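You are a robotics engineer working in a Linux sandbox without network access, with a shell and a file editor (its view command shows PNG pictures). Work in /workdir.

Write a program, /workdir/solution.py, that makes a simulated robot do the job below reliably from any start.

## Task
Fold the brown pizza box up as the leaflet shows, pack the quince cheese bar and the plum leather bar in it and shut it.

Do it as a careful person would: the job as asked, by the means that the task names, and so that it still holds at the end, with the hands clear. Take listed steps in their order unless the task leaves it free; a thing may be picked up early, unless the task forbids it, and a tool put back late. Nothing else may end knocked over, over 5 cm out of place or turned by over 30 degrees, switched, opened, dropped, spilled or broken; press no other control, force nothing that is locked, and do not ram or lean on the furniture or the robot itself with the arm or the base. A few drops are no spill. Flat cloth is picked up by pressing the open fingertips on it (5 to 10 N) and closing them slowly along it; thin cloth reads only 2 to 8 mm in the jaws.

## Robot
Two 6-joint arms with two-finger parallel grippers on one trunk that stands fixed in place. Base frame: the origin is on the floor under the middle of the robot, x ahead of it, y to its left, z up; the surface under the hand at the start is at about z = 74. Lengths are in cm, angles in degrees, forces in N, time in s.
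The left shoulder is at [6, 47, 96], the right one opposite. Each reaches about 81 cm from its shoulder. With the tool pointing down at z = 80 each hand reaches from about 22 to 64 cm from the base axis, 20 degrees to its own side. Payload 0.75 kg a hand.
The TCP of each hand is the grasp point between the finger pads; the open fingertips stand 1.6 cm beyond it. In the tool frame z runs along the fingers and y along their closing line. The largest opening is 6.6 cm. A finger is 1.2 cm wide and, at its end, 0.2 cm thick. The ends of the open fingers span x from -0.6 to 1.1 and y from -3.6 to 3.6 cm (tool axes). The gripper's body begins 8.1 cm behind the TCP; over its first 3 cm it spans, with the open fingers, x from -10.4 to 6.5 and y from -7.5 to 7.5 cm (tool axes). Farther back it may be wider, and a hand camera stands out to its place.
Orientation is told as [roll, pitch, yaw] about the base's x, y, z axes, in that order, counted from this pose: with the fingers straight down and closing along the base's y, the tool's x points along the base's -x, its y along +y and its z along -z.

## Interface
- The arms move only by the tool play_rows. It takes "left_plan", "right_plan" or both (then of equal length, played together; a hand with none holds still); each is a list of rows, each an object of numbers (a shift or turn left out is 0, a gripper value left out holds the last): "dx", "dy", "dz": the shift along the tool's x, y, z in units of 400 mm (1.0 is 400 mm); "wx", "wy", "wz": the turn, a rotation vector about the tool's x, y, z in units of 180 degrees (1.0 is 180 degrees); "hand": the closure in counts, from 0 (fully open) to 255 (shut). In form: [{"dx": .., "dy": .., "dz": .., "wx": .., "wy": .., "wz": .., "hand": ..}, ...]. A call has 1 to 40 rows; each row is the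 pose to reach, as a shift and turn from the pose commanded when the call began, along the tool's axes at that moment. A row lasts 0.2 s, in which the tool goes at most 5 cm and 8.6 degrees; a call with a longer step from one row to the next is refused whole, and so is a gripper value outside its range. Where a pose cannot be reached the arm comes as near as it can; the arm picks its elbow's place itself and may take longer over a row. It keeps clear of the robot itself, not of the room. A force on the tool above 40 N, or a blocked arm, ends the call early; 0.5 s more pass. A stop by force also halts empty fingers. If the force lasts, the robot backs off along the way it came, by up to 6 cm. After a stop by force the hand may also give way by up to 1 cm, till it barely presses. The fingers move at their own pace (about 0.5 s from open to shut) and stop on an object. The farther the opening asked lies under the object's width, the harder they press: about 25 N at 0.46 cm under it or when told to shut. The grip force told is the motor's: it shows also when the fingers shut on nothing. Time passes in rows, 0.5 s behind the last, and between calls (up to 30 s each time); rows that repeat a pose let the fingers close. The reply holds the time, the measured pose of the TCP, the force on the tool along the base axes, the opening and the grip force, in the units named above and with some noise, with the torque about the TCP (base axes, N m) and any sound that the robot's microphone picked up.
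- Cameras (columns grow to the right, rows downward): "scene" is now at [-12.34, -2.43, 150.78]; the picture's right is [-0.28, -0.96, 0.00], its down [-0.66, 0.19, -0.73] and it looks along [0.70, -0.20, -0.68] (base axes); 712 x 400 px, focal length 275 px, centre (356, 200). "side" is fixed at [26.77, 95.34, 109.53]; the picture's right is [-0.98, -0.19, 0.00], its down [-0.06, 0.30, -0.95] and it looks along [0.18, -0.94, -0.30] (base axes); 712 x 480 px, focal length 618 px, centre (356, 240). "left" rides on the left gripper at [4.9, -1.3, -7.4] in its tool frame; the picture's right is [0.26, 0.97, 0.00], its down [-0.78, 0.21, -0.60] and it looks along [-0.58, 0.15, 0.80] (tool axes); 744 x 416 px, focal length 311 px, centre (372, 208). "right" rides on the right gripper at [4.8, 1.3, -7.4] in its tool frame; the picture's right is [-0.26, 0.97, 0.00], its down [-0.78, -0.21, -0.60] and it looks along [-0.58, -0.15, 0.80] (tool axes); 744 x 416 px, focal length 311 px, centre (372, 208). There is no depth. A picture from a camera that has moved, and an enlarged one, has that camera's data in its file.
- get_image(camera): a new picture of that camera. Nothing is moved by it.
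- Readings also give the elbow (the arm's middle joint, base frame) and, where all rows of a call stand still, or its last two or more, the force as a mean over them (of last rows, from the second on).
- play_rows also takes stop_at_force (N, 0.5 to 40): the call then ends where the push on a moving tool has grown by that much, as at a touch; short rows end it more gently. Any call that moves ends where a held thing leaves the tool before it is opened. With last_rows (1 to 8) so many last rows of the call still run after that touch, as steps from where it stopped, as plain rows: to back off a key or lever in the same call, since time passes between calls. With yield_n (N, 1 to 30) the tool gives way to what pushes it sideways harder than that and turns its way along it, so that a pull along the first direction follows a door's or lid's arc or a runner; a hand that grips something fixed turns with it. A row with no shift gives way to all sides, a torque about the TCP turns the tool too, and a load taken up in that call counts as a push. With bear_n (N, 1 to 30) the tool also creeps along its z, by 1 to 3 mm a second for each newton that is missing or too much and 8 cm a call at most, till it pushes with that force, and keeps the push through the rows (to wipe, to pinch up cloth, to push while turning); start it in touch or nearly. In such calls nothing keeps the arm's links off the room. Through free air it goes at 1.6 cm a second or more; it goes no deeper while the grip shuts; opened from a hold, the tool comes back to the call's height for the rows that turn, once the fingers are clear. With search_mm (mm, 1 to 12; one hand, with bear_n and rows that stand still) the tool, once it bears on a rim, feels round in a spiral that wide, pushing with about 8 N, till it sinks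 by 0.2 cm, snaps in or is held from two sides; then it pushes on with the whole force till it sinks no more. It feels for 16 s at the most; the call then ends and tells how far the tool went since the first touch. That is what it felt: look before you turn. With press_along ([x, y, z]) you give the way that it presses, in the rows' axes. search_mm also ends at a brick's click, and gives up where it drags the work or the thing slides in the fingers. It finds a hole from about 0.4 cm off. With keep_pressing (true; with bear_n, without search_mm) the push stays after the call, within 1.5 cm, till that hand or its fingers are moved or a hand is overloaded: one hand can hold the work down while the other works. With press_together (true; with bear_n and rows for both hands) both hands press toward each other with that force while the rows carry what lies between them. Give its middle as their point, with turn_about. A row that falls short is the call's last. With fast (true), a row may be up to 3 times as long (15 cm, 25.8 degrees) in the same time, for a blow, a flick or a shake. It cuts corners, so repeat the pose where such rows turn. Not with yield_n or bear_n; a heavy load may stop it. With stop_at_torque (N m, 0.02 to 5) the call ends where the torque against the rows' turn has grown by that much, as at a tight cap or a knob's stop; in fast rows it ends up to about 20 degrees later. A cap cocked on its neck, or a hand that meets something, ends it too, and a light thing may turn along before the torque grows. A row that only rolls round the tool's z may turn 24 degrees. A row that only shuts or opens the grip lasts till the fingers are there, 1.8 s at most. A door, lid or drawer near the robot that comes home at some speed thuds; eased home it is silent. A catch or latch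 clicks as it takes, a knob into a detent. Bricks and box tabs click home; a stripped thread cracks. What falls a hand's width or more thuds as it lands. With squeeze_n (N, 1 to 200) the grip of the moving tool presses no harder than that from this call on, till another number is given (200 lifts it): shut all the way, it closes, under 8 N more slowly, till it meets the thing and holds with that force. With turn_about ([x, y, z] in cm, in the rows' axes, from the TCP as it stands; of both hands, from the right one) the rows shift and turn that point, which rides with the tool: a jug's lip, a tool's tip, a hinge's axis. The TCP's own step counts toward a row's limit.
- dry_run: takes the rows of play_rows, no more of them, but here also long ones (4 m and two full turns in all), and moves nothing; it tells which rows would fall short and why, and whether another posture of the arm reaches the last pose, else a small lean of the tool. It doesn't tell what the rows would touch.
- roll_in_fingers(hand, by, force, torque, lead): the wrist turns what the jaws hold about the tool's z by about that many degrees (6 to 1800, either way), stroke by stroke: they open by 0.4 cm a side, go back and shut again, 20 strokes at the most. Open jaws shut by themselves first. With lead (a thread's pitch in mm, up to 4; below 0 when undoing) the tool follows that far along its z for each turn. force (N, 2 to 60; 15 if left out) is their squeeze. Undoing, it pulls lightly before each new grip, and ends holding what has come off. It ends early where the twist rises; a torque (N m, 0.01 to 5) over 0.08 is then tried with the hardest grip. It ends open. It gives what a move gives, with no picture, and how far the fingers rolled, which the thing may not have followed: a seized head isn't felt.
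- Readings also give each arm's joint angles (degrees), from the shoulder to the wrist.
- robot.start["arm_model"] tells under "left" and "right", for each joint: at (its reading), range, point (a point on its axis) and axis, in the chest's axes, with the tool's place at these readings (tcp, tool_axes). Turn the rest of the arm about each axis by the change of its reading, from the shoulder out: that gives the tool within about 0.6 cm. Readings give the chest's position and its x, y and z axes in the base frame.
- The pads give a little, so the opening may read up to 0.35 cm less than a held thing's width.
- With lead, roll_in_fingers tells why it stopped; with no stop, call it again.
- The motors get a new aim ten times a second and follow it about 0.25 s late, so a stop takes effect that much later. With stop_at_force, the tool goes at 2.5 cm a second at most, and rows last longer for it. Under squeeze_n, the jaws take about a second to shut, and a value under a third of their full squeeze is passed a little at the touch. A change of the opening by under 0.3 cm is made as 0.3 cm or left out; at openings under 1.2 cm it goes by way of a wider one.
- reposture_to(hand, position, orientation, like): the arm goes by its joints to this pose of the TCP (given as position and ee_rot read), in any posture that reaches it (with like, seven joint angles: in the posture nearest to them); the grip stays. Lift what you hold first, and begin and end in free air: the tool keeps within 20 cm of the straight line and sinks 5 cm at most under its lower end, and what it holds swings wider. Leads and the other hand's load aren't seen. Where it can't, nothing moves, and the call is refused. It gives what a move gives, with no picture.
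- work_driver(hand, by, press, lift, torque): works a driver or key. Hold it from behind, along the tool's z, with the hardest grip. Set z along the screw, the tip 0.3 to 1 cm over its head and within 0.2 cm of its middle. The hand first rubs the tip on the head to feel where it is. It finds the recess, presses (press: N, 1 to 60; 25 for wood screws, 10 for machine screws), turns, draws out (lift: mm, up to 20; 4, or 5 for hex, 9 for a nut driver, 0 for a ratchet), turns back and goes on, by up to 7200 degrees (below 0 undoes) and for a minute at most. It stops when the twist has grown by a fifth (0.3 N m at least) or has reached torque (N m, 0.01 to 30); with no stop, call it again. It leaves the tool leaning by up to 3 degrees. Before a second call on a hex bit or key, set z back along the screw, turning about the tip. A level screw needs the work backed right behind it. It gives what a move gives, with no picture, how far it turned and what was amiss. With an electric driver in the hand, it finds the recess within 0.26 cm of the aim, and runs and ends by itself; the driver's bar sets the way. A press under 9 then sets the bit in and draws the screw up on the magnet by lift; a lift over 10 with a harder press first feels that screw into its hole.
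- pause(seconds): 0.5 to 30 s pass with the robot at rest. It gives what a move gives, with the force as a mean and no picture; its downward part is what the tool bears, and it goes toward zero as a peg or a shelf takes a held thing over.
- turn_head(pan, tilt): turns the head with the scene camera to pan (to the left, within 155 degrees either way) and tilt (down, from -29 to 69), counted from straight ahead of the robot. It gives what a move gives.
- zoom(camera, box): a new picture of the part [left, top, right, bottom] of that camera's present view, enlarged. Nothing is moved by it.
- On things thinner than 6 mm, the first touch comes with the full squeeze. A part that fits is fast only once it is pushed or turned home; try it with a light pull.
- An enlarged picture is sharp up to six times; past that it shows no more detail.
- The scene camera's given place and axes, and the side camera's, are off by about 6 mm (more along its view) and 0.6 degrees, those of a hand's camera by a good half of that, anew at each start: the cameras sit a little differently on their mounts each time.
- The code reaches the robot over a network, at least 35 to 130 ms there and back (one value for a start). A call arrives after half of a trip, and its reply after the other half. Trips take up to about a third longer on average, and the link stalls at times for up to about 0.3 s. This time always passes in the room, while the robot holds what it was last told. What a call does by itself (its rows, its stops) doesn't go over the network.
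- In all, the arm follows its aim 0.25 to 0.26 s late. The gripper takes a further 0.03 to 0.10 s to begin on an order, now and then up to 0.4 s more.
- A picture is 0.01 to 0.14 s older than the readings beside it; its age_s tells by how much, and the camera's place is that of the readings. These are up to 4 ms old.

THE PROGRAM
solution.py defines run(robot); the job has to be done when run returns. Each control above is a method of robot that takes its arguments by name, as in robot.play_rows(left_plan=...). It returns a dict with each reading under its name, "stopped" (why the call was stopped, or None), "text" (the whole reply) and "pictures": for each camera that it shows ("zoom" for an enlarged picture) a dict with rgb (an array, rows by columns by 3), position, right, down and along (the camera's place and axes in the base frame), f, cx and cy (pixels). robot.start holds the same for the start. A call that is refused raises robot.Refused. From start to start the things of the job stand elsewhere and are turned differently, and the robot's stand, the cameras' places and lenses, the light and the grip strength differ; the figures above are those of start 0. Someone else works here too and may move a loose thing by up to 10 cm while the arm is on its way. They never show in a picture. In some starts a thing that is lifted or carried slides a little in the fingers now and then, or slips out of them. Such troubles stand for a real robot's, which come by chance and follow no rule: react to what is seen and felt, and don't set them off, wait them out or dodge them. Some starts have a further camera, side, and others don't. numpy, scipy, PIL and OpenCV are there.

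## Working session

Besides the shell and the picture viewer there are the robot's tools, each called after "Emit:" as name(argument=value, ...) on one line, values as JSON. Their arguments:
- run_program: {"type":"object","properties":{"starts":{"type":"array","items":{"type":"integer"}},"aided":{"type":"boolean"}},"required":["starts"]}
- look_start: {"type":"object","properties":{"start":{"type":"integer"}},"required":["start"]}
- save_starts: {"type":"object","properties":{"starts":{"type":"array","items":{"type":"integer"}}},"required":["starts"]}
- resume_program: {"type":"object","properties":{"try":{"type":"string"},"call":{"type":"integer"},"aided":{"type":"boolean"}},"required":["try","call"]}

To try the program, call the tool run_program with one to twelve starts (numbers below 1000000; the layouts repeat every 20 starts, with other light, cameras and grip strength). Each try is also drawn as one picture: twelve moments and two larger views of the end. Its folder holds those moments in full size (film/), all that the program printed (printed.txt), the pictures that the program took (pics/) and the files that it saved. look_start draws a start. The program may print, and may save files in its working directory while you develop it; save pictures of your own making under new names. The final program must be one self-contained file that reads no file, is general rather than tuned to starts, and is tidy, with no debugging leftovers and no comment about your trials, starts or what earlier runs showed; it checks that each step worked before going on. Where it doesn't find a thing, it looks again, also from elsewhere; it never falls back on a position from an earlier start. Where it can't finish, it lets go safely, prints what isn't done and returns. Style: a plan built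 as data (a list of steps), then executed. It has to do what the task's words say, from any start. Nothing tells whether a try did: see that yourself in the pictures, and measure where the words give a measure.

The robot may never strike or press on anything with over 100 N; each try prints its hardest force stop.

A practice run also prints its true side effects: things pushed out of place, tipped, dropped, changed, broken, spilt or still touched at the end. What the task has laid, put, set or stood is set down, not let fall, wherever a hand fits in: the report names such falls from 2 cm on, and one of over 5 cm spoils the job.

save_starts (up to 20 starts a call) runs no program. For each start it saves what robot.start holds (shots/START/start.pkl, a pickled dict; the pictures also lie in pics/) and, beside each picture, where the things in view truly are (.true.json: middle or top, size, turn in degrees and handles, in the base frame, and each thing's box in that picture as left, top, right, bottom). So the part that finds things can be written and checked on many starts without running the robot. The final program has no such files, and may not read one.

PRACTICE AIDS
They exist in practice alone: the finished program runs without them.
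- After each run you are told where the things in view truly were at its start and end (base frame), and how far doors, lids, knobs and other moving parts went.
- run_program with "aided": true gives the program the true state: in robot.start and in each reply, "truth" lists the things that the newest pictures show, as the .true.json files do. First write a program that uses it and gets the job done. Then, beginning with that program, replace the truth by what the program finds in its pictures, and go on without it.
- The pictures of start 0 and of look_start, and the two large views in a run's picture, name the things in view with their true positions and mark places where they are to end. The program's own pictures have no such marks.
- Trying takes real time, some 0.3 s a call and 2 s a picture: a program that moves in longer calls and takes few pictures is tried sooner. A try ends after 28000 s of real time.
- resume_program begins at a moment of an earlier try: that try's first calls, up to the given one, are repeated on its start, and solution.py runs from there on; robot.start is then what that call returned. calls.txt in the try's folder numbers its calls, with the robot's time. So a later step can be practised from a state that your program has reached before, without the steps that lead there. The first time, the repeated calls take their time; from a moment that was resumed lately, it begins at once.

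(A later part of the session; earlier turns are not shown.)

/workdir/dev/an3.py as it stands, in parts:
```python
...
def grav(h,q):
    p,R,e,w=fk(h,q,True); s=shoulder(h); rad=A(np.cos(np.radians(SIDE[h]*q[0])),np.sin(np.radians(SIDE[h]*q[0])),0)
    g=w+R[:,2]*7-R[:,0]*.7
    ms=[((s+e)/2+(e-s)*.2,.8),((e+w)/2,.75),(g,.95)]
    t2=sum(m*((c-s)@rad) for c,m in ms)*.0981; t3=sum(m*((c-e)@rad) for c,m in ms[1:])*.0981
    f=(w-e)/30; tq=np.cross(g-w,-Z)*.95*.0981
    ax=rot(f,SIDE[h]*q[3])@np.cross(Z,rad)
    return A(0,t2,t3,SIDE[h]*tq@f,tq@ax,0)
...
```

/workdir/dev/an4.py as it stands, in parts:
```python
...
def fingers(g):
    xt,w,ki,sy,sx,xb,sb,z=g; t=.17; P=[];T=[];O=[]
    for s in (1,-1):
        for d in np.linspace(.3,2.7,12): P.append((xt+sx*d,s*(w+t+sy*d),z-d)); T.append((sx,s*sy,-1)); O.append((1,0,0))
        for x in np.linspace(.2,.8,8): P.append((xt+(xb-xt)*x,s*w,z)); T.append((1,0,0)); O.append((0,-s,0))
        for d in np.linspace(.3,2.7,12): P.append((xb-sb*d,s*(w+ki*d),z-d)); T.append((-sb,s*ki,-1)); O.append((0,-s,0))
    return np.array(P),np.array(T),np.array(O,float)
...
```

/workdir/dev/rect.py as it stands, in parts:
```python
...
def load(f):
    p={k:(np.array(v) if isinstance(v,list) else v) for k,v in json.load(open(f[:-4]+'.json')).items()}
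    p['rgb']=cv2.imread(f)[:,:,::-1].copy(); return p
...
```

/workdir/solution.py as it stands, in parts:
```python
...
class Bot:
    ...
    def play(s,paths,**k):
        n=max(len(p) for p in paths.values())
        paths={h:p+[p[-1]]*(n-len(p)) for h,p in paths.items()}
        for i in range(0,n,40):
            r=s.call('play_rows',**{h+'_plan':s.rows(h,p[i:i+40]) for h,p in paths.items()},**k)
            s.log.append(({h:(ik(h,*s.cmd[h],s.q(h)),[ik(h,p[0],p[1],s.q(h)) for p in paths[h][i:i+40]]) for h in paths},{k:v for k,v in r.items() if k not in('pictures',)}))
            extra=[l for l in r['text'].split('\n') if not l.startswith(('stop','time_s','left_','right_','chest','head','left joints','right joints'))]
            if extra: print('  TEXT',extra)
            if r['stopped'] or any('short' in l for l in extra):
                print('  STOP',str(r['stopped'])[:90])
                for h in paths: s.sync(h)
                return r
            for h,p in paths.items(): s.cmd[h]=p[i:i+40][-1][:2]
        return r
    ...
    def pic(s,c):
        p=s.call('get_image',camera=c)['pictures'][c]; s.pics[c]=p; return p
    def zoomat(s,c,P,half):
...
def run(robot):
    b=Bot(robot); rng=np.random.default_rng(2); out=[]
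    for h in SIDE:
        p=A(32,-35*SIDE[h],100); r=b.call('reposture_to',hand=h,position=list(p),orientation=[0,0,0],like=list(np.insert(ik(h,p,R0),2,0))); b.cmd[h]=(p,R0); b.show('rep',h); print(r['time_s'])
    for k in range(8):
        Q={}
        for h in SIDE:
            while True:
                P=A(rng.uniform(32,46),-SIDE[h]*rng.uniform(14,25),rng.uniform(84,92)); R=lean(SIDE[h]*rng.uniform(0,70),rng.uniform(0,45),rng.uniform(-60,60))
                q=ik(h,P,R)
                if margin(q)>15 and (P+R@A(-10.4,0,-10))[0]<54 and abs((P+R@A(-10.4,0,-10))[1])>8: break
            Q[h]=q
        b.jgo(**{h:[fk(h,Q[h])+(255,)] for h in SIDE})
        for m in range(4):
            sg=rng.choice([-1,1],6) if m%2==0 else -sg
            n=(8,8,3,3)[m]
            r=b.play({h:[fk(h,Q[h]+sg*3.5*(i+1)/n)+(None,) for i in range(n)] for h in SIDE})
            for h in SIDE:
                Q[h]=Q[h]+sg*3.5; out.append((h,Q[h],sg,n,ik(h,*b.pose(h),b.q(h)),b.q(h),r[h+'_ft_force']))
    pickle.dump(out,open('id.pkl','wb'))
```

```bash
cd /workdir
python3 - <<'E'
import pickle,json,glob,numpy as np
for i in range(20):
    d=pickle.load(open(f'shots/{i}/start.pkl','rb'))
    T={t['name']:t for t in json.load(open(glob.glob(f'shots/{i}/pics/*scene*.true.json')[0]))['things']}
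    f=lambda n:(T[n]['centre'][:2],T[n]['yaw']) if n in T else None
    print(i,f('brown pizza box'),T.get('brown pizza box',{}).get('foot_top_z'),f('quince cheese bar'),f('plum leather bar'),round(d['pictures']['scene']['f']),d['head pan, tilt'],d['left_position'],d['right_position'])
print(d.keys()); print(d['pictures']['left'].keys())
E
```

```text
0 ([42.2, 10.4], -10.0) [74.0, 74.3] ([37.3, -24.0], -64.0) ([63.2, -18.3], -99.0) 275 [-16.2, 43.0] [28.34, 5.63, 107.27] [30.86, -17.24, 107.56]
1 ([28.3, 23.7], 15.0) [74.0, 74.3] ([32.9, -3.7], -55.0) ([44.8, -9.4], 150.0) 243 [34.0, 58.4] [39.83, 36.64, 100.26] [28.74, 0.45, 94.38]
2 ([43.5, 22.1], 16.0) [74.0, 74.3] ([33.9, -9.5], -86.0) ([47.1, -7.2], 124.0) 303 [9.3, 58.7] [34.4, 23.7, 104.45] [33.52, -10.8, 103.11]
3 ([32.0, 10.5], -17.0) [74.0, 74.3] ([27.5, -15.1], -73.0) ([37.1, -25.4], -176.0) 246 [-15.8, 49.1] [32.83, 12.97, 102.44] [39.37, -24.07, 99.1]
4 ([43.6, 7.5], -14.0) [74.0, 74.3] ([50.6, -26.1], 36.0) ([61.8, -9.4], 165.0) 291 [9.6, 48.8] [33.77, 10.1, 102.47] [31.98, -14.84, 102.73]
5 ([44.6, 8.8], -21.0) [74.0, 74.3] ([42.1, -19.7], 64.0) ([56.0, -16.8], 120.0) 249 [21.6, 64.1] [32.49, 13.74, 102.27] [42.06, -24.6, 98.91]
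6 ([42.8, 10.5], 11.0) [74.0, 74.3] ([29.0, -19.1], -59.0) ([62.1, -18.6], -124.0) 333 [-6.2, 48.8] [26.63, 11.43, 106.87] [31.85, -72.39, 103.25]
7 ([40.4, -0.6], -13.0) [74.0, 74.3] ([22.9, -22.2], 150.0) ([46.5, -25.1], -68.0) 249 [-16.9, 52.9] [34.77, 5.77, 101.64] [39.27, -29.27, 99.04]
8 ([26.9, 13.7], 16.0) [74.0, 74.3] ([39.1, -27.9], 62.0) ([40.9, -17.2], -83.0) 245 [-15.5, 55.0] [33.5, 11.22, 101.98] [39.34, -21.09, 99.08]
9 ([30.3, 10.4], -27.0) [74.0, 74.3] ([61.7, -12.6], -15.0) ([28.6, -20.2], 46.0) 242 [17.4, 66.2] [33.71, 10.27, 98.11] [32.56, -13.6, 106.05]
10 ([31.9, 11.3], -7.0) [74.0, 74.3] ([26.0, -18.7], 66.0) ([56.8, -10.6], 22.0) 241 [-14.0, 63.8] [36.06, 21.12, 102.66] [33.12, -70.87, 98.45]
11 ([37.1, 17.1], 18.0) [74.0, 74.3] ([40.9, -15.6], -92.0) ([51.7, -4.3], 145.0) 325 [9.8, 53.2] [34.94, 22.84, 105.32] [27.25, -9.43, 106.67]
12 ([36.0, 9.9], -25.0) [74.0, 74.3] ([43.2, -14.2], 40.0) ([56.2, -13.2], 14.0) 242 [-15.9, 64.5] [36.29, 20.7, 99.22] [37.23, -18.8, 102.46]
13 ([46.0, 1.3], -4.0) [74.0, 74.3] ([31.7, -21.9], 4.0) ([54.9, -30.7], 13.0) 272 [-0.6, 56.8] [34.14, 8.69, 100.86] [40.83, -34.4, 104.14]
14 ([39.4, 14.0], 30.0) [74.0, 74.3] ([35.9, -14.3], -106.0) ([52.2, -21.8], 103.0) 295 [-12.2, 61.9] [32.19, 14.57, 100.45] [32.39, -13.91, 102.12]
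15 ([36.3, 11.7], 7.0) [74.0, 74.3] ([29.8, -12.3], -104.0) ([49.9, -21.0], 31.0) 246 [-2.1, 57.5] [33.94, 9.58, 102.15] [31.82, -15.27, 106.74]
16 ([32.2, 7.8], 18.0) [74.0, 74.3] ([57.9, -11.2], -58.0) ([41.0, -17.9], -20.0) 322 [17.7, 57.1] [32.22, 14.37, 106.21] [32.57, -13.42, 103.86]
17 ([30.2, 8.2], 9.0) [74.0, 74.3] ([28.9, -15.8], -88.0) ([44.4, -15.1], 90.0) 256 [-14.6, 47.1] [33.44, 11.36, 104.16] [37.09, -19.0, 97.36]
18 ([33.3, 12.9], 30.0) [74.0, 74.3] ([22.6, -12.4], 47.0) ([38.1, -17.1], -174.0) 309 [7.6, 66.3] [32.57, 13.72, 103.07] [32.91, -12.79, 102.03]
19 ([37.9, 13.7], 21.0) [74.0, 74.3] ([34.3, -14.8], 27.0) ([51.9, -11.3], 68.0) 240 [20.9, 65.0] [37.41, 18.46, 100.64] [34.09, -8.76, 99.5]
dict_keys(['stopped', 'text', 'time_s', 'left_position', 'left_ee_rot', 'left_ft_force', 'left_wrist_torque', 'left_opening', 'left_finger_force', 'left_joint angles', 'left_elbow', 'right_position', 'right_ee_rot', 'right_ft_force', 'right_wrist_torque', 'right_opening', 'right_finger_force', 'right_joint angles', 'right_elbow', 'chest position', 'chest axes', 'head pan, tilt', 'pictures', 'arm_model'])
dict_keys(['position', 'right', 'down', 'along', 'f', 'cx', 'cy', 'age_s', 'rgb'])
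```

```bash
cd /workdir && cat > dev/core.py <<'E'
import cv2
import numpy as np
from scipy.optimize import least_squares
from scipy.spatial.transform import Rotation

# ---------------------------------------------------------------- geometry
X, Y, Z = np.eye(3)
TABLE = 74.0
CARD = 0.3
DOWN = np.diag([-1.0, 1.0, -1.0])
TIP = np.array([0.4, 0.0, 1.6])
HALF_OPEN = 3.27


class Failed(Exception):
    """A step that could not be done."""


def vec(*a):
    return np.array(a, float)


def unit(a):
    return a / np.linalg.norm(a)


def turn(rotvec):
    return Rotation.from_rotvec(np.radians(rotvec)).as_matrix()


def rot(axis, degrees):
    return turn(np.asarray(axis, float) * degrees)


def rotvec(matrix):
    return np.degrees(Rotation.from_matrix(matrix).as_rotvec())


def wrap(degrees):
    return (degrees + 180.0) % 360.0 - 180.0


def sind(degrees):
    return np.sin(np.radians(degrees))


def cosd(degrees):
    return np.cos(np.radians(degrees))


def lean(azimuth, tilt, roll=0.0):
    """Tool axes with the fingers tilted toward an azimuth; at roll 0 they close across the tilt."""
    return rot(Z, azimuth) @ rot(Y, -tilt) @ rot(Z, roll) @ DOWN


# ---------------------------------------------------------------- one arm
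UPPER, FORE, HAND = np.hypot(30, 6), 30.0, 20.0
ELBOW_SET = np.degrees(np.arctan2(6, 30))
LOW = vec(-175, -104, 2, -175, -105, -175)
HIGH = vec(175, 70, 178, 175, 126, 175)
FLANGE = np.array([[0, 0, 1.0], [0, 1, 0], [-1, 0, 0]])
DROOP = vec(0, 0.155, 0.10, 0.4, 0.4, 0)
RUB_LOAD = vec(0, 0.095, 0.095, 0, 0, 0)
RUB_IDLE = vec(0.12, 0, 0, 0.15, 0.15, 0.15)


class Arm:
    """Kinematics of one arm, with what was measured of its joint errors and friction."""

    def __init__(self, name):
        self.name = name
        self.side = 1.0 if name == "right" else -1.0
        self.shoulder = vec(6, -47 * self.side, 96)
        self.offset, self.flex = np.zeros(6), np.zeros(6)
        self.way, self.trim = np.zeros(6), np.zeros(6)
        self.aim = None
        self.sent = None
        self.camera = None

    def links(self, q):
        axes = rot(Z, self.side * q[0])
        elbow = self.shoulder + axes @ rot(Y, q[1] + ELBOW_SET) @ Z * UPPER
        axes = axes @ rot(Y, q[1] + q[2] - 90)
        wrist = elbow + axes @ X * FORE
        axes = axes @ rot(X, self.side * q[3]) @ rot(Y, q[4]) @ rot(X, self.side * q[5])
        return elbow, wrist, wrist + axes @ X * HAND, axes @ FLANGE

    def forward(self, q):
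        return self.links(q)[2:]

    def inverse(self, tcp, axes, near=None):
        d = tcp - axes[:, 2] * HAND - self.shoulder
        far = np.linalg.norm(d)
        if far > UPPER + FORE - 0.05:
            return None
        azimuth = np.degrees(np.arctan2(d[1], d[0]))
        rise = np.degrees(np.arcsin(d[2] / far))
        a = np.degrees(np.arccos((UPPER ** 2 + far ** 2 - FORE ** 2) / (2 * UPPER * far)))
        c = np.degrees(np.arccos((FORE ** 2 + far ** 2 - UPPER ** 2) / (2 * FORE * far)))
        lift, pitch = 90 - rise - a - ELBOW_SET, c - rise
        wrist = (rot(Z, azimuth) @ rot(Y, pitch)).T @ axes @ FLANGE.T
        r, b, t = Rotation.from_matrix(wrist).as_euler("XYX", degrees=True)
        s = self.side
        both = [vec(s * azimuth, lift, pitch + 90 - lift, s * r, b, s * t),
                vec(s * azimuth, lift, pitch + 90 - lift, wrap(s * r + 180), -b, wrap(s * t + 180))]
        return both[0] if near is None else min(both, key=lambda q: np.abs(q - near).sum())

    def load(self, q):
        """Gravity torque on each joint, in N m."""
        elbow, wrist, _, axes = self.links(q)
        out = vec(cosd(self.side * q[0]), sind(self.side * q[0]), 0)
        hand = wrist + axes[:, 2] * 7 - axes[:, 0] * 0.7
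        masses = [(self.shoulder * 0.3 + elbow * 0.7, 0.8), ((elbow + wrist) / 2, 0.75), (hand, 0.95)]
        twist = np.cross(hand - wrist, -Z) * 0.95
        along = unit(wrist - elbow)
        return 0.0981 * vec(0, sum(m * (c - self.shoulder) @ out for c, m in masses),
                            sum(m * (c - elbow) @ out for c, m in masses[1:]), self.side * twist @ along,
                            twist @ rot(along, self.side * q[3]) @ np.cross(Z, out), 0)

    def true_joints(self, motors):
        return motors + self.offset + self.flex * self.load(motors)

    def motors_for(self, joints):
        return joints - self.offset - self.flex * self.load(joints - self.offset)

    def tip_of(self, motors):
        tcp, axes = self.forward(self.true_joints(motors))
        return tcp + axes @ TIP, axes

    def motors_at(self, tip, axes, near=None):
        q = self.inverse(tip - axes @ TIP, axes, near)
        if q is None or margin(self.motors_for(q)) < 1:
            raise Failed(f"the {self.name} hand does not reach {np.round(tip, 1)}")
        return self.motors_for(q)

    def order(self, motors):
        """The pose to command so that the motors, against weight and friction, come to these angles."""
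        step = motors - self.aim
        self.way = np.where(np.abs(step) > 0.02, np.sign(step), self.way)
        self.aim = motors
        load = self.load(motors)
        return self.forward(motors + self.trim - DROOP * load + self.way * (RUB_LOAD * np.abs(load) + RUB_IDLE))


def margin(q):
    return -99.0 if q is None else min((q - LOW).min(), (HIGH - q).min())


# ---------------------------------------------------------------- both arms
class Hands:
    """Moves the fingertips through true poses: a way is a list of (tip, axes, closure)."""

    def __init__(self, robot):
        self.robot, self.reply = robot, robot.start
        self.arms = {name: Arm(name) for name in ("left", "right")}
        for name in self.arms:
            self.resume(name)

    def call(self, control, **arguments):
        reply = getattr(self.robot, control)(**arguments)
        if "left_position" in reply:
            self.reply = reply
        return reply

    def read(self, name):
        axes = Rotation.from_euler("xyz", self.reply[name + "_ee_rot"], degrees=True).as_matrix() @ DOWN
        return vec(*self.reply[name + "_position"]), axes

    def motors(self, name):
        told = np.delete(self.reply[name + "_joint angles"], 2)
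        q = self.arms[name].inverse(*self.read(name), told)
        return told if q is None or np.abs(q - told).max() > 3 else q

    def tip(self, name):
        return self.arms[name].tip_of(self.motors(name))

    def goal(self, name):
        return self.arms[name].tip_of(self.arms[name].aim)

    def resume(self, name):
        arm = self.arms[name]
        arm.sent, arm.aim, arm.trim = self.read(name), self.motors(name), np.zeros(6)

    def reposture(self, name, tip, axes):
        arm = self.arms[name]
        q = arm.motors_at(tip, axes)
        tcp, axes = arm.forward(q)
        angles = Rotation.from_matrix(axes @ DOWN.T).as_euler("xyz", degrees=True)
        self.call("reposture_to", hand=name, position=tcp.tolist(), orientation=angles.tolist(),
                  like=np.insert(q, 2, 0).tolist())
        arm.sent, arm.aim, arm.trim = (tcp, axes), self.motors(name), np.zeros(6)

    def straight(self, name, way, pace=3.5, spin=6.0):
        """Motor angles, row by row, for straight moves of the tip."""
        arm, (tip0, axes0), rows = self.arms[name], self.goal(name), []
        q = arm.aim
        for tip, axes, closure in way:
            axes = axes0 if axes is None else axes
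            swing = rotvec(axes0.T @ axes)
            n = int(np.ceil(max(1, np.linalg.norm(tip - tip0) / pace, np.linalg.norm(swing) / spin) - 1e-6))
            for t in np.arange(1, n + 1) / n:
                q = arm.motors_at(tip0 + (tip - tip0) * t, axes0 @ turn(swing * t), q)
                rows.append((q, closure))
            tip0, axes0 = tip, axes
        return rows

    def curved(self, name, way):
        """Motor angles, row by row, for moves by the joints through free air."""
        arm, rows = self.arms[name], []
        q0 = arm.aim
        arm.trim = np.zeros(6)
        for tip, axes, closure in way:
            q1 = arm.motors_at(tip, axes)
            poses = [arm.forward(q0 + (q1 - q0) * t) for t in np.linspace(0, 1, 9)]
            n = int(np.ceil(8 * max(max(np.linalg.norm(b[0] - a[0]) / 3.4, np.linalg.norm(rotvec(a[1].T @ b[1])) / 6.5)
                                    for a, b in zip(poses, poses[1:])) + 1e-6))
            rows += [(q0 + (q1 - q0) * t, closure) for t in np.arange(1, n + 1) / n]
            q0 = q1
        return rows

    def play(self, rows, **options):
        """Plays rows of motor angles for one hand or both; tells whether they all ran."""
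        n = max(len(r) for r in rows.values())
        orders = {name: [self.arms[name].order(q) + (closure,) for q, closure in r + r[-1:] * (n - len(r))]
                  for name, r in rows.items()}
        for first in range(0, n, 40):
            plans = {}
            for name, poses in orders.items():
                tcp0, axes0 = self.arms[name].sent
                plans[name + "_plan"] = plan = []
                for tcp, axes, closure in poses[first:first + 40]:
                    row = dict(zip(("dx", "dy", "dz", "wx", "wy", "wz"),
                                   np.r_[axes0.T @ (tcp - tcp0) / 40, rotvec(axes0.T @ axes) / 180].tolist()))
                    plan.append(row if closure is None else dict(row, hand=float(closure)))
            reply = self.call("play_rows", **plans, **options)
            if reply["stopped"] or "short by" in reply["text"]:
                for name in rows:
                    self.resume(name)
                return False
            for name, poses in orders.items():
                self.arms[name].sent = poses[first:first + 40][-1][:2]
        return True

    def move(self, name, *way, pace=3.5, spin=6.0, **options):
        return self.play({name: self.straight(name, way, pace, spin)}, **options)

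    def swing(self, **ways):
        return self.play({name: self.curved(name, way) for name, way in ways.items()})

    def settle(self, *names, within=0.08, rounds=4):
        """Nudges the joints of free hands till the readings agree with the aim."""
        for _ in range(rounds):
            rows = {}
            for name in names:
                arm = self.arms[name]
                if np.linalg.norm(self.tip(name)[0] - self.goal(name)[0]) > within:
                    miss = arm.aim - self.motors(name)
                    large = np.abs(miss) > vec(0.04, 0.04, 0.05, 0.15, 0.1, 0.4)
                    arm.trim = arm.trim + np.clip(miss, -1.5, 1.5) * large
                    arm.way = np.where(large, np.sign(miss), arm.way)
                    rows[name] = [(arm.aim, None)]
            if not rows:
                return
            self.play(rows)

    def picture(self, camera):
        return self.call("get_image", camera=camera)["pictures"][camera]


# ---------------------------------------------------------------- cameras
def project(view, points):
    d = np.asarray(points, float) - view["position"]
    depth = np.maximum(d @ view["along"], 1e-3)
    return np.stack([view["cx"] + view["f"] * (d @ view["right"]) / depth,
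                     view["cy"] + view["f"] * (d @ view["down"]) / depth], -1)


def axes_of(view):
    return np.stack([view["right"], view["down"], view["along"]], 1)


def placed(view, position, axes):
    return dict(view, position=position, right=axes[:, 0], down=axes[:, 1], along=axes[:, 2])


def shifted(view, x):
    return placed(view, view["position"] + x[:3], turn(x[3:6]) @ axes_of(view))


def sample(image, pixels):
    pixels = np.clip(pixels - 0.5, -1e4, 1e4).astype(np.float32)
    return cv2.remap(image, pixels[..., 0], pixels[..., 1], cv2.INTER_LINEAR)


def in_view(view, points, border=4):
    q = project(view, points)
    high, wide = view["rgb"].shape[:2]
    return ((points - view["position"]) @ view["along"] > 2) & (q > border).all(-1) & (q < (wide - border, high - border)).all(-1)


def across(view, points, tangents, outward):
    """Where edge points show in a picture, and the outward normals of the edges there."""
    q = project(view, points)
    t = project(view, points + 0.05 * tangents) - q
    n = np.stack([t[:, 1], -t[:, 0]], 1) / (np.linalg.norm(t, axis=1)[:, None] + 1e-9)
    return q, n * np.sign(((project(view, points + 0.05 * outward) - q) * n).sum(1))[:, None]


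def warmth(rgb):
    """Red less blue: positive on the card, negative on the table."""
    soft = cv2.GaussianBlur(rgb.astype(np.float32), (0, 0), 0.7)
    return soft[..., 0] - soft[..., 2]


def brightness(rgb):
    return cv2.GaussianBlur(rgb.astype(np.float32).mean(2), (0, 0), 0.7)


def robust_step(residual, x, prior, scale):
    """A few Gauss-Newton steps with outliers weighted down; gives the solution and its information."""
    for _ in range(3):
        r = residual(x)
        jac = np.stack([(residual(x + e * 1e-3) - r) / 1e-3 for e in np.eye(len(x))], 1)
        w = 0.25 / (scale ** 2 + r ** 2)
        info = jac.T @ (jac * w[:, None]) + np.diag(prior ** -2.0)
        x = x - np.linalg.solve(info, jac.T @ (w * r) + x / prior ** 2)
    return x, info


# ---------------------------------------------------------------- the flat blank
HALF_OUTLINE = [
    [(0, -20.7), (2.75, -20.7), (2.9, -21.02), (6.0, -21.02), (6.15, -20.7), (7.55, -20.7), (7.85, -15.14)],
    [(8.45, -14.2), (12.75, -14.2), (13.75, -12.2), (13.75, -8.32)],
    [(13.95, -8.32), (13.95, 8.32)],
    [(13.75, 8.32), (13.75, 12.2), (12.75, 14.2), (8.45, 14.2)],
    [(7.75, 15.1), (8.6, 15.3), (9.7, 15.95), (10.6, 16.95), (11.45, 18.2), (12.6, 20.4), (12.6, 28.1), (7.75, 29.9)],
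    [(7.2, 30.7), (6.0, 35.65), (0, 35.65)]]


def outline():
    points, normals = [], []
    for chain in HALF_OUTLINE:
        for a, b in zip(chain, chain[1:]):
            a, b = vec(*a), vec(*b)
            length = np.linalg.norm(b - a)
            t = (b - a) / length
            for s in np.linspace(0.25, length - 0.25, max(2, int(length * 2))) if length > 1 else ():
                for m in (1, -1):
                    points.append((m * (a + t * s)[0], (a + t * s)[1], 0))
                    normals.append((m * t[1], -t[0], 0))
    return np.array(points), np.array(normals)


OUTLINE, OUTWARD = outline()


def frame(pose):
    """Origin and axes of the box for a pose (x, y, yaw)."""
    return vec(pose[0], pose[1], TABLE), rot(Z, pose[2])


def fit_outline(view, pose, camera_prior, pose_prior, reaches):
    """Fits the camera's error and the pose of the flat blank to the card's edges in a picture."""
    warm, x = warmth(view["rgb"]), np.zeros(9)
    prior = np.r_[camera_prior, pose_prior].astype(float)
    for reach in reaches:
        seen = shifted(view, x)
        origin, axes = frame(pose + x[6:])
        facing = ((axes.T @ (seen["position"] - origin) - OUTLINE) * OUTWARD).sum(1) > 0
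        local = OUTLINE + np.where(facing, 0.02, CARD - 0.02)[:, None] * Z
        keep = in_view(seen, origin + local @ axes.T)
        if keep.sum() < 20:
            return x, np.diag(prior ** -2.0), 0
        local, outward = local[keep], OUTWARD[keep] @ axes.T
        q, n = across(seen, origin + local @ axes.T, np.cross(Z, outward), outward)
        s = np.arange(-reach - 5, reach + 6)
        line = sample(warm, q[:, None] + n[:, None] * s[None, :, None])
        k = np.arange(5, len(s) - 6)
        edge = (line[:, k] > 0) & (line[:, k + 1] <= 0) & (line[:, k - 5] > 12) & (line[:, k + 5] < -10)
        d = np.where(edge, s[k] + line[:, k] / np.maximum(line[:, k] - line[:, k + 1], 1e-3), 1e3)
        d = d[np.arange(len(d)), np.abs(d).argmin(1)]
        found = d < 900
        local, n, target = local[found], n[found], (q + n * d[:, None])[found]

        def residual(y):
            o, a = frame(pose + y[6:])
            return ((project(shifted(view, y), o + local @ a.T) - target) * n).sum(1)

        x, info = robust_step(residual, x, prior, max(reach / 5, 0.6))
    return x, info, int((np.abs(residual(x)) < 1.5).sum())


def search_blank(view):
    """The pose at which the blank's shape best covers what is card-coloured on the table."""
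    xs, ys = np.arange(-15.0, 100.0, 0.5), np.arange(-60.0, 85.0, 0.5)
    grid = np.stack(np.meshgrid(xs, ys, [TABLE], indexing="ij"), -1)[:, :, 0]
    card = np.clip(sample(warmth(view["rgb"]), project(view, grid)) / 25, -1, 1)
    half = np.array([p for chain in HALF_OUTLINE for p in chain])
    shape, best = np.r_[half, half[::-1] * (-1, 1)], (-1.0, None)
    for yaw in range(-180, 180, 3):
        inside = np.zeros((161, 161), np.uint8)
        cv2.fillPoly(inside, [np.round((shape @ rot(Z, yaw)[:2, :2].T)[:, ::-1] * 2 + 80).astype(np.int32)], 1)
        rim = cv2.dilate(inside, np.ones((9, 9), np.uint8)) - inside
        score = cv2.matchTemplate(card, (inside / inside.sum() - rim / rim.sum()).astype(np.float32), cv2.TM_CCORR) / 2
        i, j = np.unravel_index(score.argmax(), score.shape)
        if score[i, j] > best[0]:
            best = score[i, j], vec(xs[i + 80], ys[j + 80], yaw)
    return best[1], best[0]


# ---------------------------------------------------------------- calibration
def finger_edges():
    """Points on the outline of the open fingers as their own camera sees it, in the tool frame."""
    points, tangents, outward = [], [], []
    for s in (1, -1):
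        for d in np.linspace(0.3, 2.7, 12):
            points += [(0.892 + 0.207 * d, s * (HALF_OPEN + 0.17 + 0.418 * d), 1.6 - d),
                       (-0.095 - 0.338 * d, s * (HALF_OPEN + 0.088 * d), 1.6 - d)]
            tangents += [(0.207, s * 0.418, -1), (-0.338, s * 0.088, -1)]
            outward += [(1, 0, 0), (0, -s, 0)]
        for x in np.linspace(0.1, 0.7, 8):
            points.append((x, s * HALF_OPEN, 1.6))
            tangents.append((1, 0, 0))
            outward.append((0, -s, 0))
    return np.array(points), np.array(tangents, float), np.array(outward, float)


def fit_mount(mount, pictures):
    """Fits how a hand's camera sits on its mount to the dark outline of the fingers."""
    light = np.percentile([brightness(p["rgb"]) for p in pictures], 70, axis=0).astype(np.float32)
    logs, (points, tangents, outward), tries = np.log(light + 15), finger_edges(), []
    q0, n0 = across(mount, points, tangents, outward)
    steps = np.arange(-1.3, 1.31, 0.1)
    shifts = np.stack(np.meshgrid(steps, steps, steps[::3]), -1).reshape(-1, 3) @ axes_of(mount).T
    q = project(mount, points[None] - shifts[:, None])
    contrast = np.clip(sample(logs, q + 3 * n0) - sample(logs, q - 3 * n0), -0.5, 0.5).mean(1)
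    x = np.r_[shifts[contrast.argmax()], 0, 0, 0]
    for reach in (7, 5, 3, 3):
        q, n = across(shifted(mount, x), points, tangents, outward)
        s = np.arange(-reach, reach + 0.1, 0.25)[None, :, None]
        rise = sample(light, q[:, None] + n[:, None] * (s + 0.75)) - sample(light, q[:, None] + n[:, None] * (s - 0.75))
        target, clear = q + n * s[0, rise.argmax(1)], rise.max(1) > 8
        x, info = robust_step(lambda y: ((project(shifted(mount, y), points) - target) * n).sum(1) * clear,
                              x, vec(0.4, 0.4, 0.4, 0.35, 0.35, 0.35), 0.5)
    return x, info


def camera_pose(arm, motors, mount):
    tcp, axes = arm.forward(arm.true_joints(motors))
    return tcp + axes @ mount["position"], axes @ axes_of(mount)


def fit_arms(arms, sights, mounts, pose):
    """Fits joint errors, camera mounts and the blank's pose to where the hands' cameras saw themselves."""
    spread = np.r_[[1.5, 1.5, 1.5, 3, 3, 3], [1e-3, 0.3, 0.3, 1, 1, 1e-3], [0.4] * 6]
    origin0, axes0 = frame(pose)

    def unpack(y):
        for i, arm in enumerate(arms.values()):
            x = y[18 * i:18 * i + 18] * spread
            given, error, _ = mounts[arm.name]
            arm.offset, arm.flex, arm.camera = x[:6], x[6:12], shifted(given, error + x[12:])
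        return pose + y[36:] * vec(1.2, 1.2, 0.8)

    def misses(y):
        origin, axes = frame(unpack(y))
        out = []
        for name, motors, seen, _ in sights:
            position, camera = camera_pose(arms[name], motors, arms[name].camera)
            back = axes0 @ axes.T
            out.append(np.r_[origin0 + back @ (position - origin) - seen["position"], rotvec(back @ camera @ axes_of(seen).T)])
        return out

    def residual(y):
        terms = [s[3] @ m for s, m in zip(sights, misses(y))]
        for i, name in enumerate(arms):
            terms += [y[18 * i:18 * i + 12], np.linalg.cholesky(mounts[name][2]).T @ (y[18 * i + 12:18 * i + 18] * 0.4)]
        return np.concatenate(terms + [y[36:]])

    y = least_squares(residual, np.zeros(39), loss="soft_l1", max_nfev=15).x
    return unpack(y), np.array(misses(y))
E
cat > dev/dbg.py <<'E'
import pickle, base64, sys
np.set_printoptions(precision=2, suppress=True, linewidth=200)
F0=lambda a:','.join(f'{x:.0f}' for x in a)
F1=lambda a:','.join(f'{x:.1f}' for x in a)
F2=lambda a:','.join(f'{x:.2f}' for x in a)
TRUTH={}
NCALL=[0]
_call=Hands.call
def call(s,control,**k):
    r=_call(s,control,**k); NCALL[0]+=1
    if 'truth' in r: TRUTH.update({t['name'].replace('brown pizza box ',''):t for t in r['truth']})
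    extra=[l for l in r['text'].split('\n') if l.strip() and not l.startswith(('stop','time_s','left_','right_','chest','head','left joints','right joints'))]
    if control in('play_rows','pause','reposture_to') and (extra or r['stopped']): print(f'  [{NCALL[0]}] TEXT',str(r['stopped'])[:100],[e[:200] for e in extra])
    return r
Hands.call=call
def angles():
    ab=lambda n:''.join(w[0] for w in n.split()).upper()
    b=TRUTH.get('brown pizza box')
    return '| '+' '.join(f"{ab(n)}={t['now']:.0f}" for n,t in sorted(TRUTH.items()) if abs(t.get('now',0))>.6)+(f" @{F1(b['centre'])} {b['yaw']:.0f} t{b['tilt']}" if b else '')
def show(h,tag,*names):
    s=f'[{NCALL[0]}] {tag}'
    for n in names: s+=f" {n[0]}:e {F2(h.tip(n)[0]-h.goal(n)[0])} F {F0(h.reply[n+'_ft_force'])} o{h.reply[n+'_opening']}"
    print(s,angles())
def true_pose():
    M={'brown pizza box':(0,0),'back wall':(0,11.57),'front wall':(0,-11.57),'inner wall':(0,-18.02),'left back ear':(-11.05,11.26),'left front ear':(-11.05,-11.26),'right back ear':(11.05,11.26),'right front ear':(11.05,-11.26),'left side':(-11.06,0),'right side':(11.06,0),'lid':(0,22.63),'wall top':(0,-14.81),'left lid wing':(-9.95,22.98),'right lid wing':(9.95,22.98)}
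    T=TRUTH; n=[k for k in M if k in T and T[k]['centre'][2]<74.25]
    a=np.array([complex(*M[k]) for k in n]); b=np.array([complex(*T[k]['centre'][:2]) for k in n])
    if len(n)<3: return vec(*T['brown pizza box']['centre'][:2],T['brown pizza box']['yaw'])
    r=((b-b.mean())*(a-a.mean()).conj()).sum(); r/=abs(r); c=b.mean()-r*a.mean()
    return vec(c.real,c.imag,np.degrees(np.angle(r)))
def strip(o):
    if isinstance(o,dict): return {k:strip(v) for k,v in o.items() if k!='rgb'}
    return o
def checkpoint(h,name,**more):
    st=dict(arms={n:strip(vars(a)) for n,a in h.arms.items()},more=strip(more),n=NCALL[0])
    pickle.dump(st,open(f'state_{name}.pkl','wb')); print(f'== checkpoint {name} at call {NCALL[0]} t={h.reply["time_s"]}')
def restore(robot):
    st=pickle.loads(base64.b64decode(STATE)); h=Hands(robot); NCALL[0]=st['n']
    for n,a in h.arms.items(): vars(a).update(st['arms'][n])
    if 'truth' in robot.start: TRUTH.update({t['name'].replace('brown pizza box ',''):t for t in robot.start['truth']})
    return h,st['more']
def zoom_at(h,view,P,half,camera='scene'):
    u,v=project(view,P); H,W=(400,712) if camera=='scene' else (480,712) if camera=='side' else (416,744)
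    hw=min(W/2,half*view['f']/((np.array(P)-view['position'])@view['along'])); hh=hw*H/W
    u=np.clip(u,hw,W-hw); v=np.clip(v,hh,H-hh)
    return h.call('zoom',camera=camera,box=[int(u-hw),int(v-hh),int(u+hw),int(v+hh)])['pictures']['zoom']
E
cat > dev/mk.sh <<'E'
#!/bin/sh
# mk.sh exp [state.pkl]
cd /workdir
cat dev/core.py dev/dbg.py > solution.py
if [ -n "$2" ]; then echo "STATE='$(base64 -w0 $2)'" >> solution.py; fi
cat dev/$1.py >> solution.py
python3 -m py_compile solution.py
E
cat > dev/x1.py <<'E'
def run(robot):
    h=Hands(robot); rng=np.random.default_rng(1)
    park={n:(vec(30,-42*a.side,98),lean(20*a.side,0)) for n,a in h.arms.items()}
    for n in park: h.reposture(n,*park[n])
    h.call('turn_head',pan=8,tilt=56)
    scene=h.picture('scene'); pose,score=search_blank(scene)
    view=zoom_at(h,scene,vec(pose[0],pose[1]+7,74),36)
    x,info,n=fit_outline(view,pose,[.6]*6,[3,3,5],(25,15,8,4,4)); pose=pose+x[6:]
    print('blank',pose,score,n,x,'true',true_pose())
    c,B=frame(pose); sights=[]; mounts={}
    for name,arm in h.arms.items():
        pics=[]; s=arm.side
        while len(pics)<9:
            P=c+vec(rng.uniform(-6,8),rng.uniform(-12,12)+(-4 if s>0 else 6),rng.uniform(5,11))
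            R=lean(s*rng.uniform(30,100),rng.uniform(0,45),rng.uniform(-100,100))
            p=P-R@TIP; q=arm.inverse(p,R)
            body=p+np.array([(a,b,-9) for a,b in((-10.4,0),(6.5,0),(0,7.5),(0,-7.5))])@R.T
            if margin(q)<15 or abs(q[4])<20 or body[:,0].min()<22 or body[:,0].max()>54 or body[:,2].min()<78: continue
            cam=p+R@vec(4.9,0,-7.4); d=R@vec(-.58,0,.8); g=B.T@(cam+d*(74-cam[2])/d[2]-c)
            if d[2]>-.7 or abs(g[0])>10 or not -15<g[1]<22: continue
            h.swing(**{name:[(P,R,0)]}); show(h,'cal',name); pic=h.picture(name); pics.append(pic)
            x,info,n=fit_outline(pic,pose,(2,2,2,5,5,5),[1e-3]*3,(60,60,40,40,25,15,8,5,4,4))
            cov=np.linalg.inv(info[:6,:6])+np.diag([.05]*3+[.1]*3)**2
            print('   ',n,F2(x[:6]),F2(np.sqrt(np.diag(cov))))
            if n>40: sights.append((name,h.motors(name),shifted(pic,x),np.linalg.cholesky(np.linalg.inv(cov)).T))
        tcp,R=h.read(name); given=placed(pic,R.T@(pic['position']-tcp),R.T@axes_of(pic))
        mounts[name]=(given,)+fit_mount(given,pics); print('mount',F2(mounts[name][1]))
        h.swing(**{name:[park[name]+(0,)]})
    pickle.dump((sights,mounts,pose,true_pose(),view),open('cal.pkl','wb'))
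    pose,miss=fit_arms(h.arms,sights,mounts,pose)
    print('pose',pose,true_pose(),'rms',np.sqrt((miss**2).mean(0)))
    for a in h.arms.values(): print(F1(a.offset),F2(a.flex))
    x,info,n=fit_outline(view,pose,[.8]*6,[1e-3]*3,(25,15,8,4,4)); print('scene',x,n)
    checkpoint(h,'cal',pose=pose,scene=scene,err=x[:6])
E
sh dev/mk.sh x1; python3 - <<'E'
import pickle,sys,time
exec(open('/workdir/dev/core.py').read())
for i in (0,3,6,9):
    d=pickle.load(open(f'/workdir/shots/{i}/start.pkl','rb')); t=time.time()
    print(search_blank(d['pictures']['scene']),time.time()-t)
print({k:type(v) for k,v in d['pictures']['scene'].items()})
E
```

```text
(array([42., 10., -9.]), np.float32(0.9209741)) 0.24120545387268066
(array([ 31.5,  10.5, -18. ]), np.float32(0.76532215)) 0.2296905517578125
(array([43., 11., 12.]), np.float32(0.9318003)) 0.23281526565551758
(array([ 31.5,  10. , -27. ]), np.float32(0.76409245)) 0.24267244338989258
{'position': <class 'numpy.ndarray'>, 'right': <class 'numpy.ndarray'>, 'down': <class 'numpy.ndarray'>, 'along': <class 'numpy.ndarray'>, 'f': <class 'float'>, 'cx': <class 'float'>, 'cy': <class 'float'>, 'age_s': <class 'float'>, 'rgb': <class 'numpy.ndarray'>}
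```

Emit:
run_program(starts=[0], aided=true)

```text
start 0: the program ran to its end; ended at 79 s after 43 calls; force stops 0; side effects: none; picture: runs/011_start0/film.png
truly, at the start (base frame, cm): brown pizza box middle [42.2, 10.4, 74.1], turned -10.0 degrees; quince cheese bar middle [37.3, -24.0, 74.8], turned -64.0 degrees; brown pizza box inside top [42.2, 10.5, 74.3], turned -10.0 degrees; plum leather bar middle [63.2, -18.3, 74.8], turned -99.0 degrees; brown pizza box left front ear middle [29.3, 1.3, 74.1], turned to -0.0 degrees (shut 90.0, open 0.0); brown pizza box left side middle [31.3, 12.3, 74.1], turned to -0.0 degrees (shut 90.0, open 0.0); brown pizza box inner wall middle [39.0, -7.4, 74.1], turned to -0.0 degrees (shut 90.0, open 0.0); brown pizza box front wall middle [40.1, -1.0, 74.1], turned to -0.0 degrees (shut 90.0, open 0.0); brown pizza box wall top middle [39.5, -4.2, 74.1], turned to -0.0 degrees (shut 90.0, open 0.0); brown pizza box left back ear middle [33.3, 23.4, 74.1], turned to 0.0 degrees (shut 90.0, open 0.0); brown pizza box back wall middle [44.2, 21.8, 74.1], turned to -0.0 degrees (shut 90.0, open 0.0); brown pizza box right front ear middle [51.0, -2.7, 74.1], turned to -0.0 degrees (shut 90.0, open 0.0); brown pizza box right side middle [53.1, 8.4, 74.1], turned to -0.0 degrees (shut 90.0, open 0.0); brown pizza box left lid wing middle [36.5, 34.8, 74.1], turned to 0.0 degrees (shut 90.0, open 0.0); brown pizza box right back ear middle [55.0, 19.5, 74.1], turned to 0.0 degrees (shut 90.0, open 0.0)
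truly, at the end (base frame, cm): brown pizza box middle [42.2, 10.4, 74.1], turned -10.0 degrees; quince cheese bar middle [37.3, -24.0, 74.8], turned -64.0 degrees; brown pizza box inside top [42.2, 10.5, 74.3], turned -10.0 degrees; plum leather bar middle [63.2, -18.3, 74.8], turned -99.0 degrees; brown pizza box left lid wing middle [36.5, 34.8, 74.1], turned to 0.0 degrees (shut 90.0, open 0.0); brown pizza box lid flap middle [48.1, 43.0, 74.1], turned to 0.0 degrees (shut 90.0, open 0.0); brown pizza box lid middle [46.2, 32.6, 74.1], turned to 0.0 degrees (shut 90.0, open 0.0); brown pizza box left back ear middle [33.3, 23.4, 74.1], turned to 0.0 degrees (shut 90.0, open 0.0); brown pizza box back wall middle [44.2, 21.8, 74.1], turned to -0.0 degrees (shut 90.0, open 0.0); brown pizza box right lid wing middle [56.1, 31.2, 74.1], turned to 0.0 degrees (shut 90.0, open 0.0); brown pizza box left side middle [31.3, 12.3, 74.1], turned to -0.0 degrees (shut 90.0, open 0.0); brown pizza box right back ear middle [55.0, 19.5, 74.1], turned to 0.0 degrees (shut 90.0, open 0.0); brown pizza box inner wall middle [39.0, -7.4, 74.1], turned to -0.0 degrees (shut 90.0, open 0.0)
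truly, parts that move: brown pizza box left front ear turns from 90 (shut) to 0 (open) degrees: -0 at the start, -0 to -0 on the way, -0 at the end; brown pizza box left side turns from 90 (shut) to 0 (open) degrees: -0 at the start, -0 to -0 on the way, -0 at the end; brown pizza box inner wall turns from 90 (shut) to 0 (open) degrees: -0 at the start, -0 to -0 on the way, -0 at the end; brown pizza box front wall turns from 90 (shut) to 0 (open) degrees: -0 at the start, -0 to -0 on the way, -0 at the end; brown pizza box wall top turns from 90 (shut) to 0 (open) degrees: -0 at the start, -0 to -0 on the way, -0 at the end; brown pizza box left back ear turns from 90 (shut) to 0 (open) degrees: 0 at the start, 0 to 0 on the way, 0 at the end; brown pizza box back wall turns from 90 (shut) to 0 (open) degrees: -0 at the start, -0 to -0 on the way, -0 at the end; brown pizza box right front ear turns from 90 (shut) to 0 (open) degrees: -0 at the start, -0 to -0 on the way, -0 at the end
,0.24,0.90,0.24
[12] cal l:e -0.15,0.08,0.01 F -7,6,3 o6.6 |  @42.2,10.4,74.1 -10 t0
    123 0.51,0.07,0.24,-1.04,2.31,-0.37 0.15,0.08,0.08,0.16,0.27,0.16
[14] cal l:e -0.04,-0.00,0.05 F -9,6,3 o6.6 |  @42.2,10.4,74.1 -10 t0
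    96 0.61,0.44,0.11,-1.00,2.76,-0.45 0.22,0.19,0.12,0.24,0.36,0.25
[16] cal l:e 0.04,-0.04,0.04 F 11,-8,-5 o6.6 |  @42.2,10.4,74.1 -10 t0
    74 0.77,0.57,0.24,-0.97,1.31,-0.76 0.10,0.32,0.23,0.49,0.47,0.37
[18] cal l:e -0.01,0.00,0.01 F 11,-6,-6 o6.6 |  @42.2,10.4,74.1 -10 t0
    104 0.85,0.26,0.25,-0.01,2.30,-0.04 0.14,0.08,0.08,0.16,0.30,0.17
[20] cal l:e 0.06,0.06,0.16 F -12,11,1 o6.6 |  @42.2,10.4,74.1 -10 t0
    96 0.66,0.42,0.16,-1.07,3.00,-0.52 0.12,0.19,0.08,0.19,0.25,0.20
[22] cal l:e 0.03,-0.02,0.12 F 11,-12,-4 o6.6 |  @42.2,10.4,74.1 -10 t0
    153 0.77,0.46,0.47,0.32,2.12,-0.47 0.08,0.09,0.06,0.13,0.17,0.12
mount -0.12,0.07,-0.13,-0.00,-0.19,-0.10
[25] cal r:e -0.21,-0.03,0.12 F -6,-9,2 o6.6 |  @42.2,10.4,74.1 -10 t0
    125 0.13,-0.08,-0.44,3.57,0.94,-3.88 0.11,0.07,0.10,0.16,0.18,0.13
[27] cal r:e 0.01,0.05,0.10 F -12,-16,2 o6.6 |  @42.2,10.4,74.1 -10 t0
    77 -0.00,0.31,-0.22,2.65,1.39,-3.47 0.15,0.39,0.10,0.48,0.23,0.46
[29] cal r:e 0.08,0.04,0.12 F -14,-19,0 o6.6 |  @42.2,10.4,74.1 -10 t0
    65 0.31,-0.02,0.07,3.18,2.19,-2.86 0.60,0.47,0.21,0.72,1.17,1.10
[31] cal r:e 0.01,0.02,0.18 F 14,19,-4 o6.6 |  @42.2,10.4,74.1 -10 t0
    66 0.16,0.30,0.04,2.59,1.65,-3.64 0.32,0.60,0.53,0.47,1.07,0.69
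[33] cal r:e -0.03,-0.07,0.38 F 8,9,-4 o6.6 |  @42.2,10.4,74.1 -10 t0
    91 0.50,0.14,0.18,2.89,2.48,-3.11 0.13,0.10,0.11,0.14,0.33,0.15
[35] cal r:e 0.05,-0.04,-0.01 F -10,-15,-0 o6.6 |  @42.2,10.4,74.1 -10 t0
    83 -0.07,-0.04,-0.71,3.77,1.24,-2.88 0.14,0.09,0.13,0.19,0.23,0.16
[37] cal r:e 0.02,0.03,0.30 F 9,13,-5 o6.6 |  @42.2,10.4,74.1 -10 t0
    147 0.08,0.14,-0.38,3.33,0.80,-3.67 0.08,0.11,0.07,0.13,0.17,0.12
[39] cal r:e 0.13,-0.06,0.09 F -8,-11,2 o6.6 |  @42.2,10.4,74.1 -10 t0
    72 0.42,0.11,0.08,3.04,2.11,-3.28 0.33,0.26,0.24,0.38,0.83,0.64
[41] cal r:e 0.25,0.23,0.17 F -0,0,1 o6.6 |  @42.2,10.4,74.1 -10 t0
    169 -0.03,0.14,-0.66,3.16,0.74,-3.47 0.07,0.05,0.06,0.11,0.16,0.11
mount 0.06,-0.12,0.67,0.02,0.10,0.21
pose [42.01 10.87 -9.39] [ 42.17  10.37 -10.28] rms [0.12 0.13 0.09 0.19 0.25 0.16]
-1.5,-0.3,0.2,2.3,1.9,-2.3 0.00,-0.01,0.03,-0.23,-0.01,-0.00
-0.2,-0.3,-0.3,3.0,-1.6,0.9 0.00,0.01,-0.00,0.02,0.29,0.00
scene [-0.29 -0.02  0.19 -0.09 -0.53  0.8   0.    0.   -0.  ] 305
== checkpoint cal at call 43 t=78.6
```

```bash
cd /workdir && python3 dev/an3.py runs/009* | cut -c1-220 | grep -v base\ cost; cat > dev/an6.py <<'E'
exec(open('dev/core.py').read()); exec(open('dev/dbg.py').read())
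sights,mounts,pose,tp,view=pickle.load(open(sys.argv[1]+'/cal.pkl','rb'))
src=open('dev/core.py').read()
for sp,pp in (('1.5, 1.5, 1.5','1.2, 1.2, 0.8'),('.5,.5,.5','1.2, 1.2, 0.8'),('.25,.25,.25','1.2, 1.2, 0.8')):
    exec(src.replace('[1.5, 1.5, 1.5,','['+sp+','))
    arms={n:Arm(n) for n in('left','right')}
    p,m=fit_arms(arms,sights,mounts,pose); print(p,tp,np.sqrt((m**2).mean(0)),[F1(a.offset) for a in arms.values()])
E
python3 dev/an6.py runs/011_start0
```

```text
4 l offs cost 86 dq -1.0,0.7,-1.0,-0.1,2.7,-1.7 mount -0.51,0.20,0.98,-0.19,0.06,0.01 sag -0.00,-0.00,-0.00,0.00 base 0.00,-0.00,-0.00,0.00,-0.00,-0.00 rms 0.04,0.21,0.08,0.36,0.21,0.07
4 l sag cost 79 dq -1.0,1.2,-1.3,-0.0,2.6,-1.7 mount -0.49,0.19,0.94,-0.18,0.05,0.01 sag -0.05,0.09,-0.20,0.63 base 0.00,0.00,0.00,0.00,-0.00,-0.00 rms 0.04,0.21,0.08,0.34,0.21,0.08
4 r offs cost 90 dq -0.1,0.7,-1.0,-0.9,1.8,-2.2 mount 0.37,0.19,-0.27,-0.07,0.56,-0.05 sag -0.00,-0.00,-0.00,0.00 base 0.00,0.00,0.00,-0.00,0.00,-0.00 rms 0.16,0.16,0.10,0.28,0.39,0.11
4 r sag cost 70 dq -0.1,1.6,-1.4,-0.8,1.8,-2.2 mount 0.43,0.15,-0.42,-0.09,0.50,-0.04 sag -0.07,0.05,-1.17,0.01 base 0.00,0.00,0.00,-0.00,0.00,0.00 rms 0.15,0.15,0.11,0.27,0.34,0.13
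5 l offs cost 82 dq -1.2,-0.7,0.8,3.7,-0.6,1.2 mount 0.57,0.09,-0.35,0.17,-0.03,-0.04 sag 0.00,0.00,0.00,-0.00 base -0.00,0.00,-0.00,-0.00,-0.00,-0.00 rms 0.10,0.15,0.08,0.36,0.23,0.10
5 l sag cost 56 dq -1.2,-1.4,0.8,3.6,-0.8,1.3 mount 0.55,0.12,-0.08,0.22,-0.09,-0.05 sag 0.02,0.15,0.63,-0.07 base -0.00,0.00,-0.00,-0.00,-0.00,-0.00 rms 0.10,0.12,0.08,0.29,0.25,0.15
5 r offs cost 80 dq -0.4,-0.2,0.3,2.3,-0.7,0.8 mount 0.83,0.46,-0.33,0.22,-0.80,-0.02 sag 0.00,0.00,-0.00,0.00 base -0.00,-0.00,0.00,0.00,-0.00,-0.00 rms 0.11,0.08,0.11,0.17,0.26,0.11
5 r sag cost 57 dq -0.4,-1.3,1.1,2.3,-0.8,0.9 mount 0.79,0.45,-0.17,0.21,-0.72,-0.01 sag 0.09,-0.15,-0.01,0.43 base -0.00,-0.00,-0.00,0.00,-0.00,0.00 rms 0.12,0.06,0.10,0.13,0.28,0.11
[42.01 10.87 -9.39] [ 42.17  10.37 -10.28] [0.12 0.13 0.09 0.19 0.25 0.16] ['-1.5,-0.3,0.2,2.3,1.9,-2.3', '-0.2,-0.3,-0.3,3.0,-1.6,0.9']
[42.01 10.84 -9.43] [ 42.17  10.37 -10.28] [0.12 0.13 0.09 0.2  0.25 0.16] ['-1.5,-0.2,0.0,2.2,2.0,-2.3', '-0.2,-0.3,-0.2,3.0,-1.7,0.9']
[41.98 10.8  -9.46] [ 42.17  10.37 -10.28] [0.12 0.13 0.09 0.2  0.25 0.15] ['-1.4,-0.1,-0.0,2.2,2.0,-2.3', '-0.2,-0.2,-0.1,3.0,-1.7,0.9']
```

```bash
cd /workdir
cat > dev/x2.py <<'E'
def run(robot):
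    h,m=restore(robot); pose=m['pose']; c,B=frame(pose); W=lambda u,v,z=0:c+B@vec(u,v,z)
    h.picture('scene'); side=h.picture('side')
    R=B@rot(Y,-2.6)@lean(90,10); P=W(-10.98,0,.15)
    h.swing(right=[(P+Z*6,R,0)]); h.move('right',(P+Z*.6,R,0),pace=2); h.settle('right'); show(h,'above','right')
    h.move('right',(P-Z*.6,R,0),pace=.3); show(h,'down','right'); print(h.tip('right')[0]-P)
    zoom_at(h,side,P,10,'side'); h.picture('right')
    for cl in (15,30):
        h.move('right',(P-Z*.6,R,cl),squeeze_n=6); show(h,f'close {cl}','right'); print(h.reply['right_finger_force'])
    piv=W(-7.9,0,.3)
    for a in (4,8,14,20,28):
        Q=rot(B@Y,a); h.move('right',(piv+Q@(P-piv)-Z*.6,Q@R,None),spin=2); show(h,f'rot {a}','right')
    zoom_at(h,side,P,10,'side'); h.picture('right')
    h.move('right',(h.goal('right')[0],None,0),(h.goal('right')[0],None,0)); show(h,'open','right')
    h.move('right',(h.goal('right')[0]+Z*8,None,0)); show(h,'up','right')
    h.call('pause',seconds=3); show(h,'wait','right')
    zoom_at(h,side,P+Z*15,18,'side')
E
sh dev/mk.sh x2 runs/011_start0/state_cal.pkl; tail -3 runs/011_start0/calls.txt
```

```text
41 74.6 s play_rows
42 74.7 s get_image
43 78.6 s play_rows
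```

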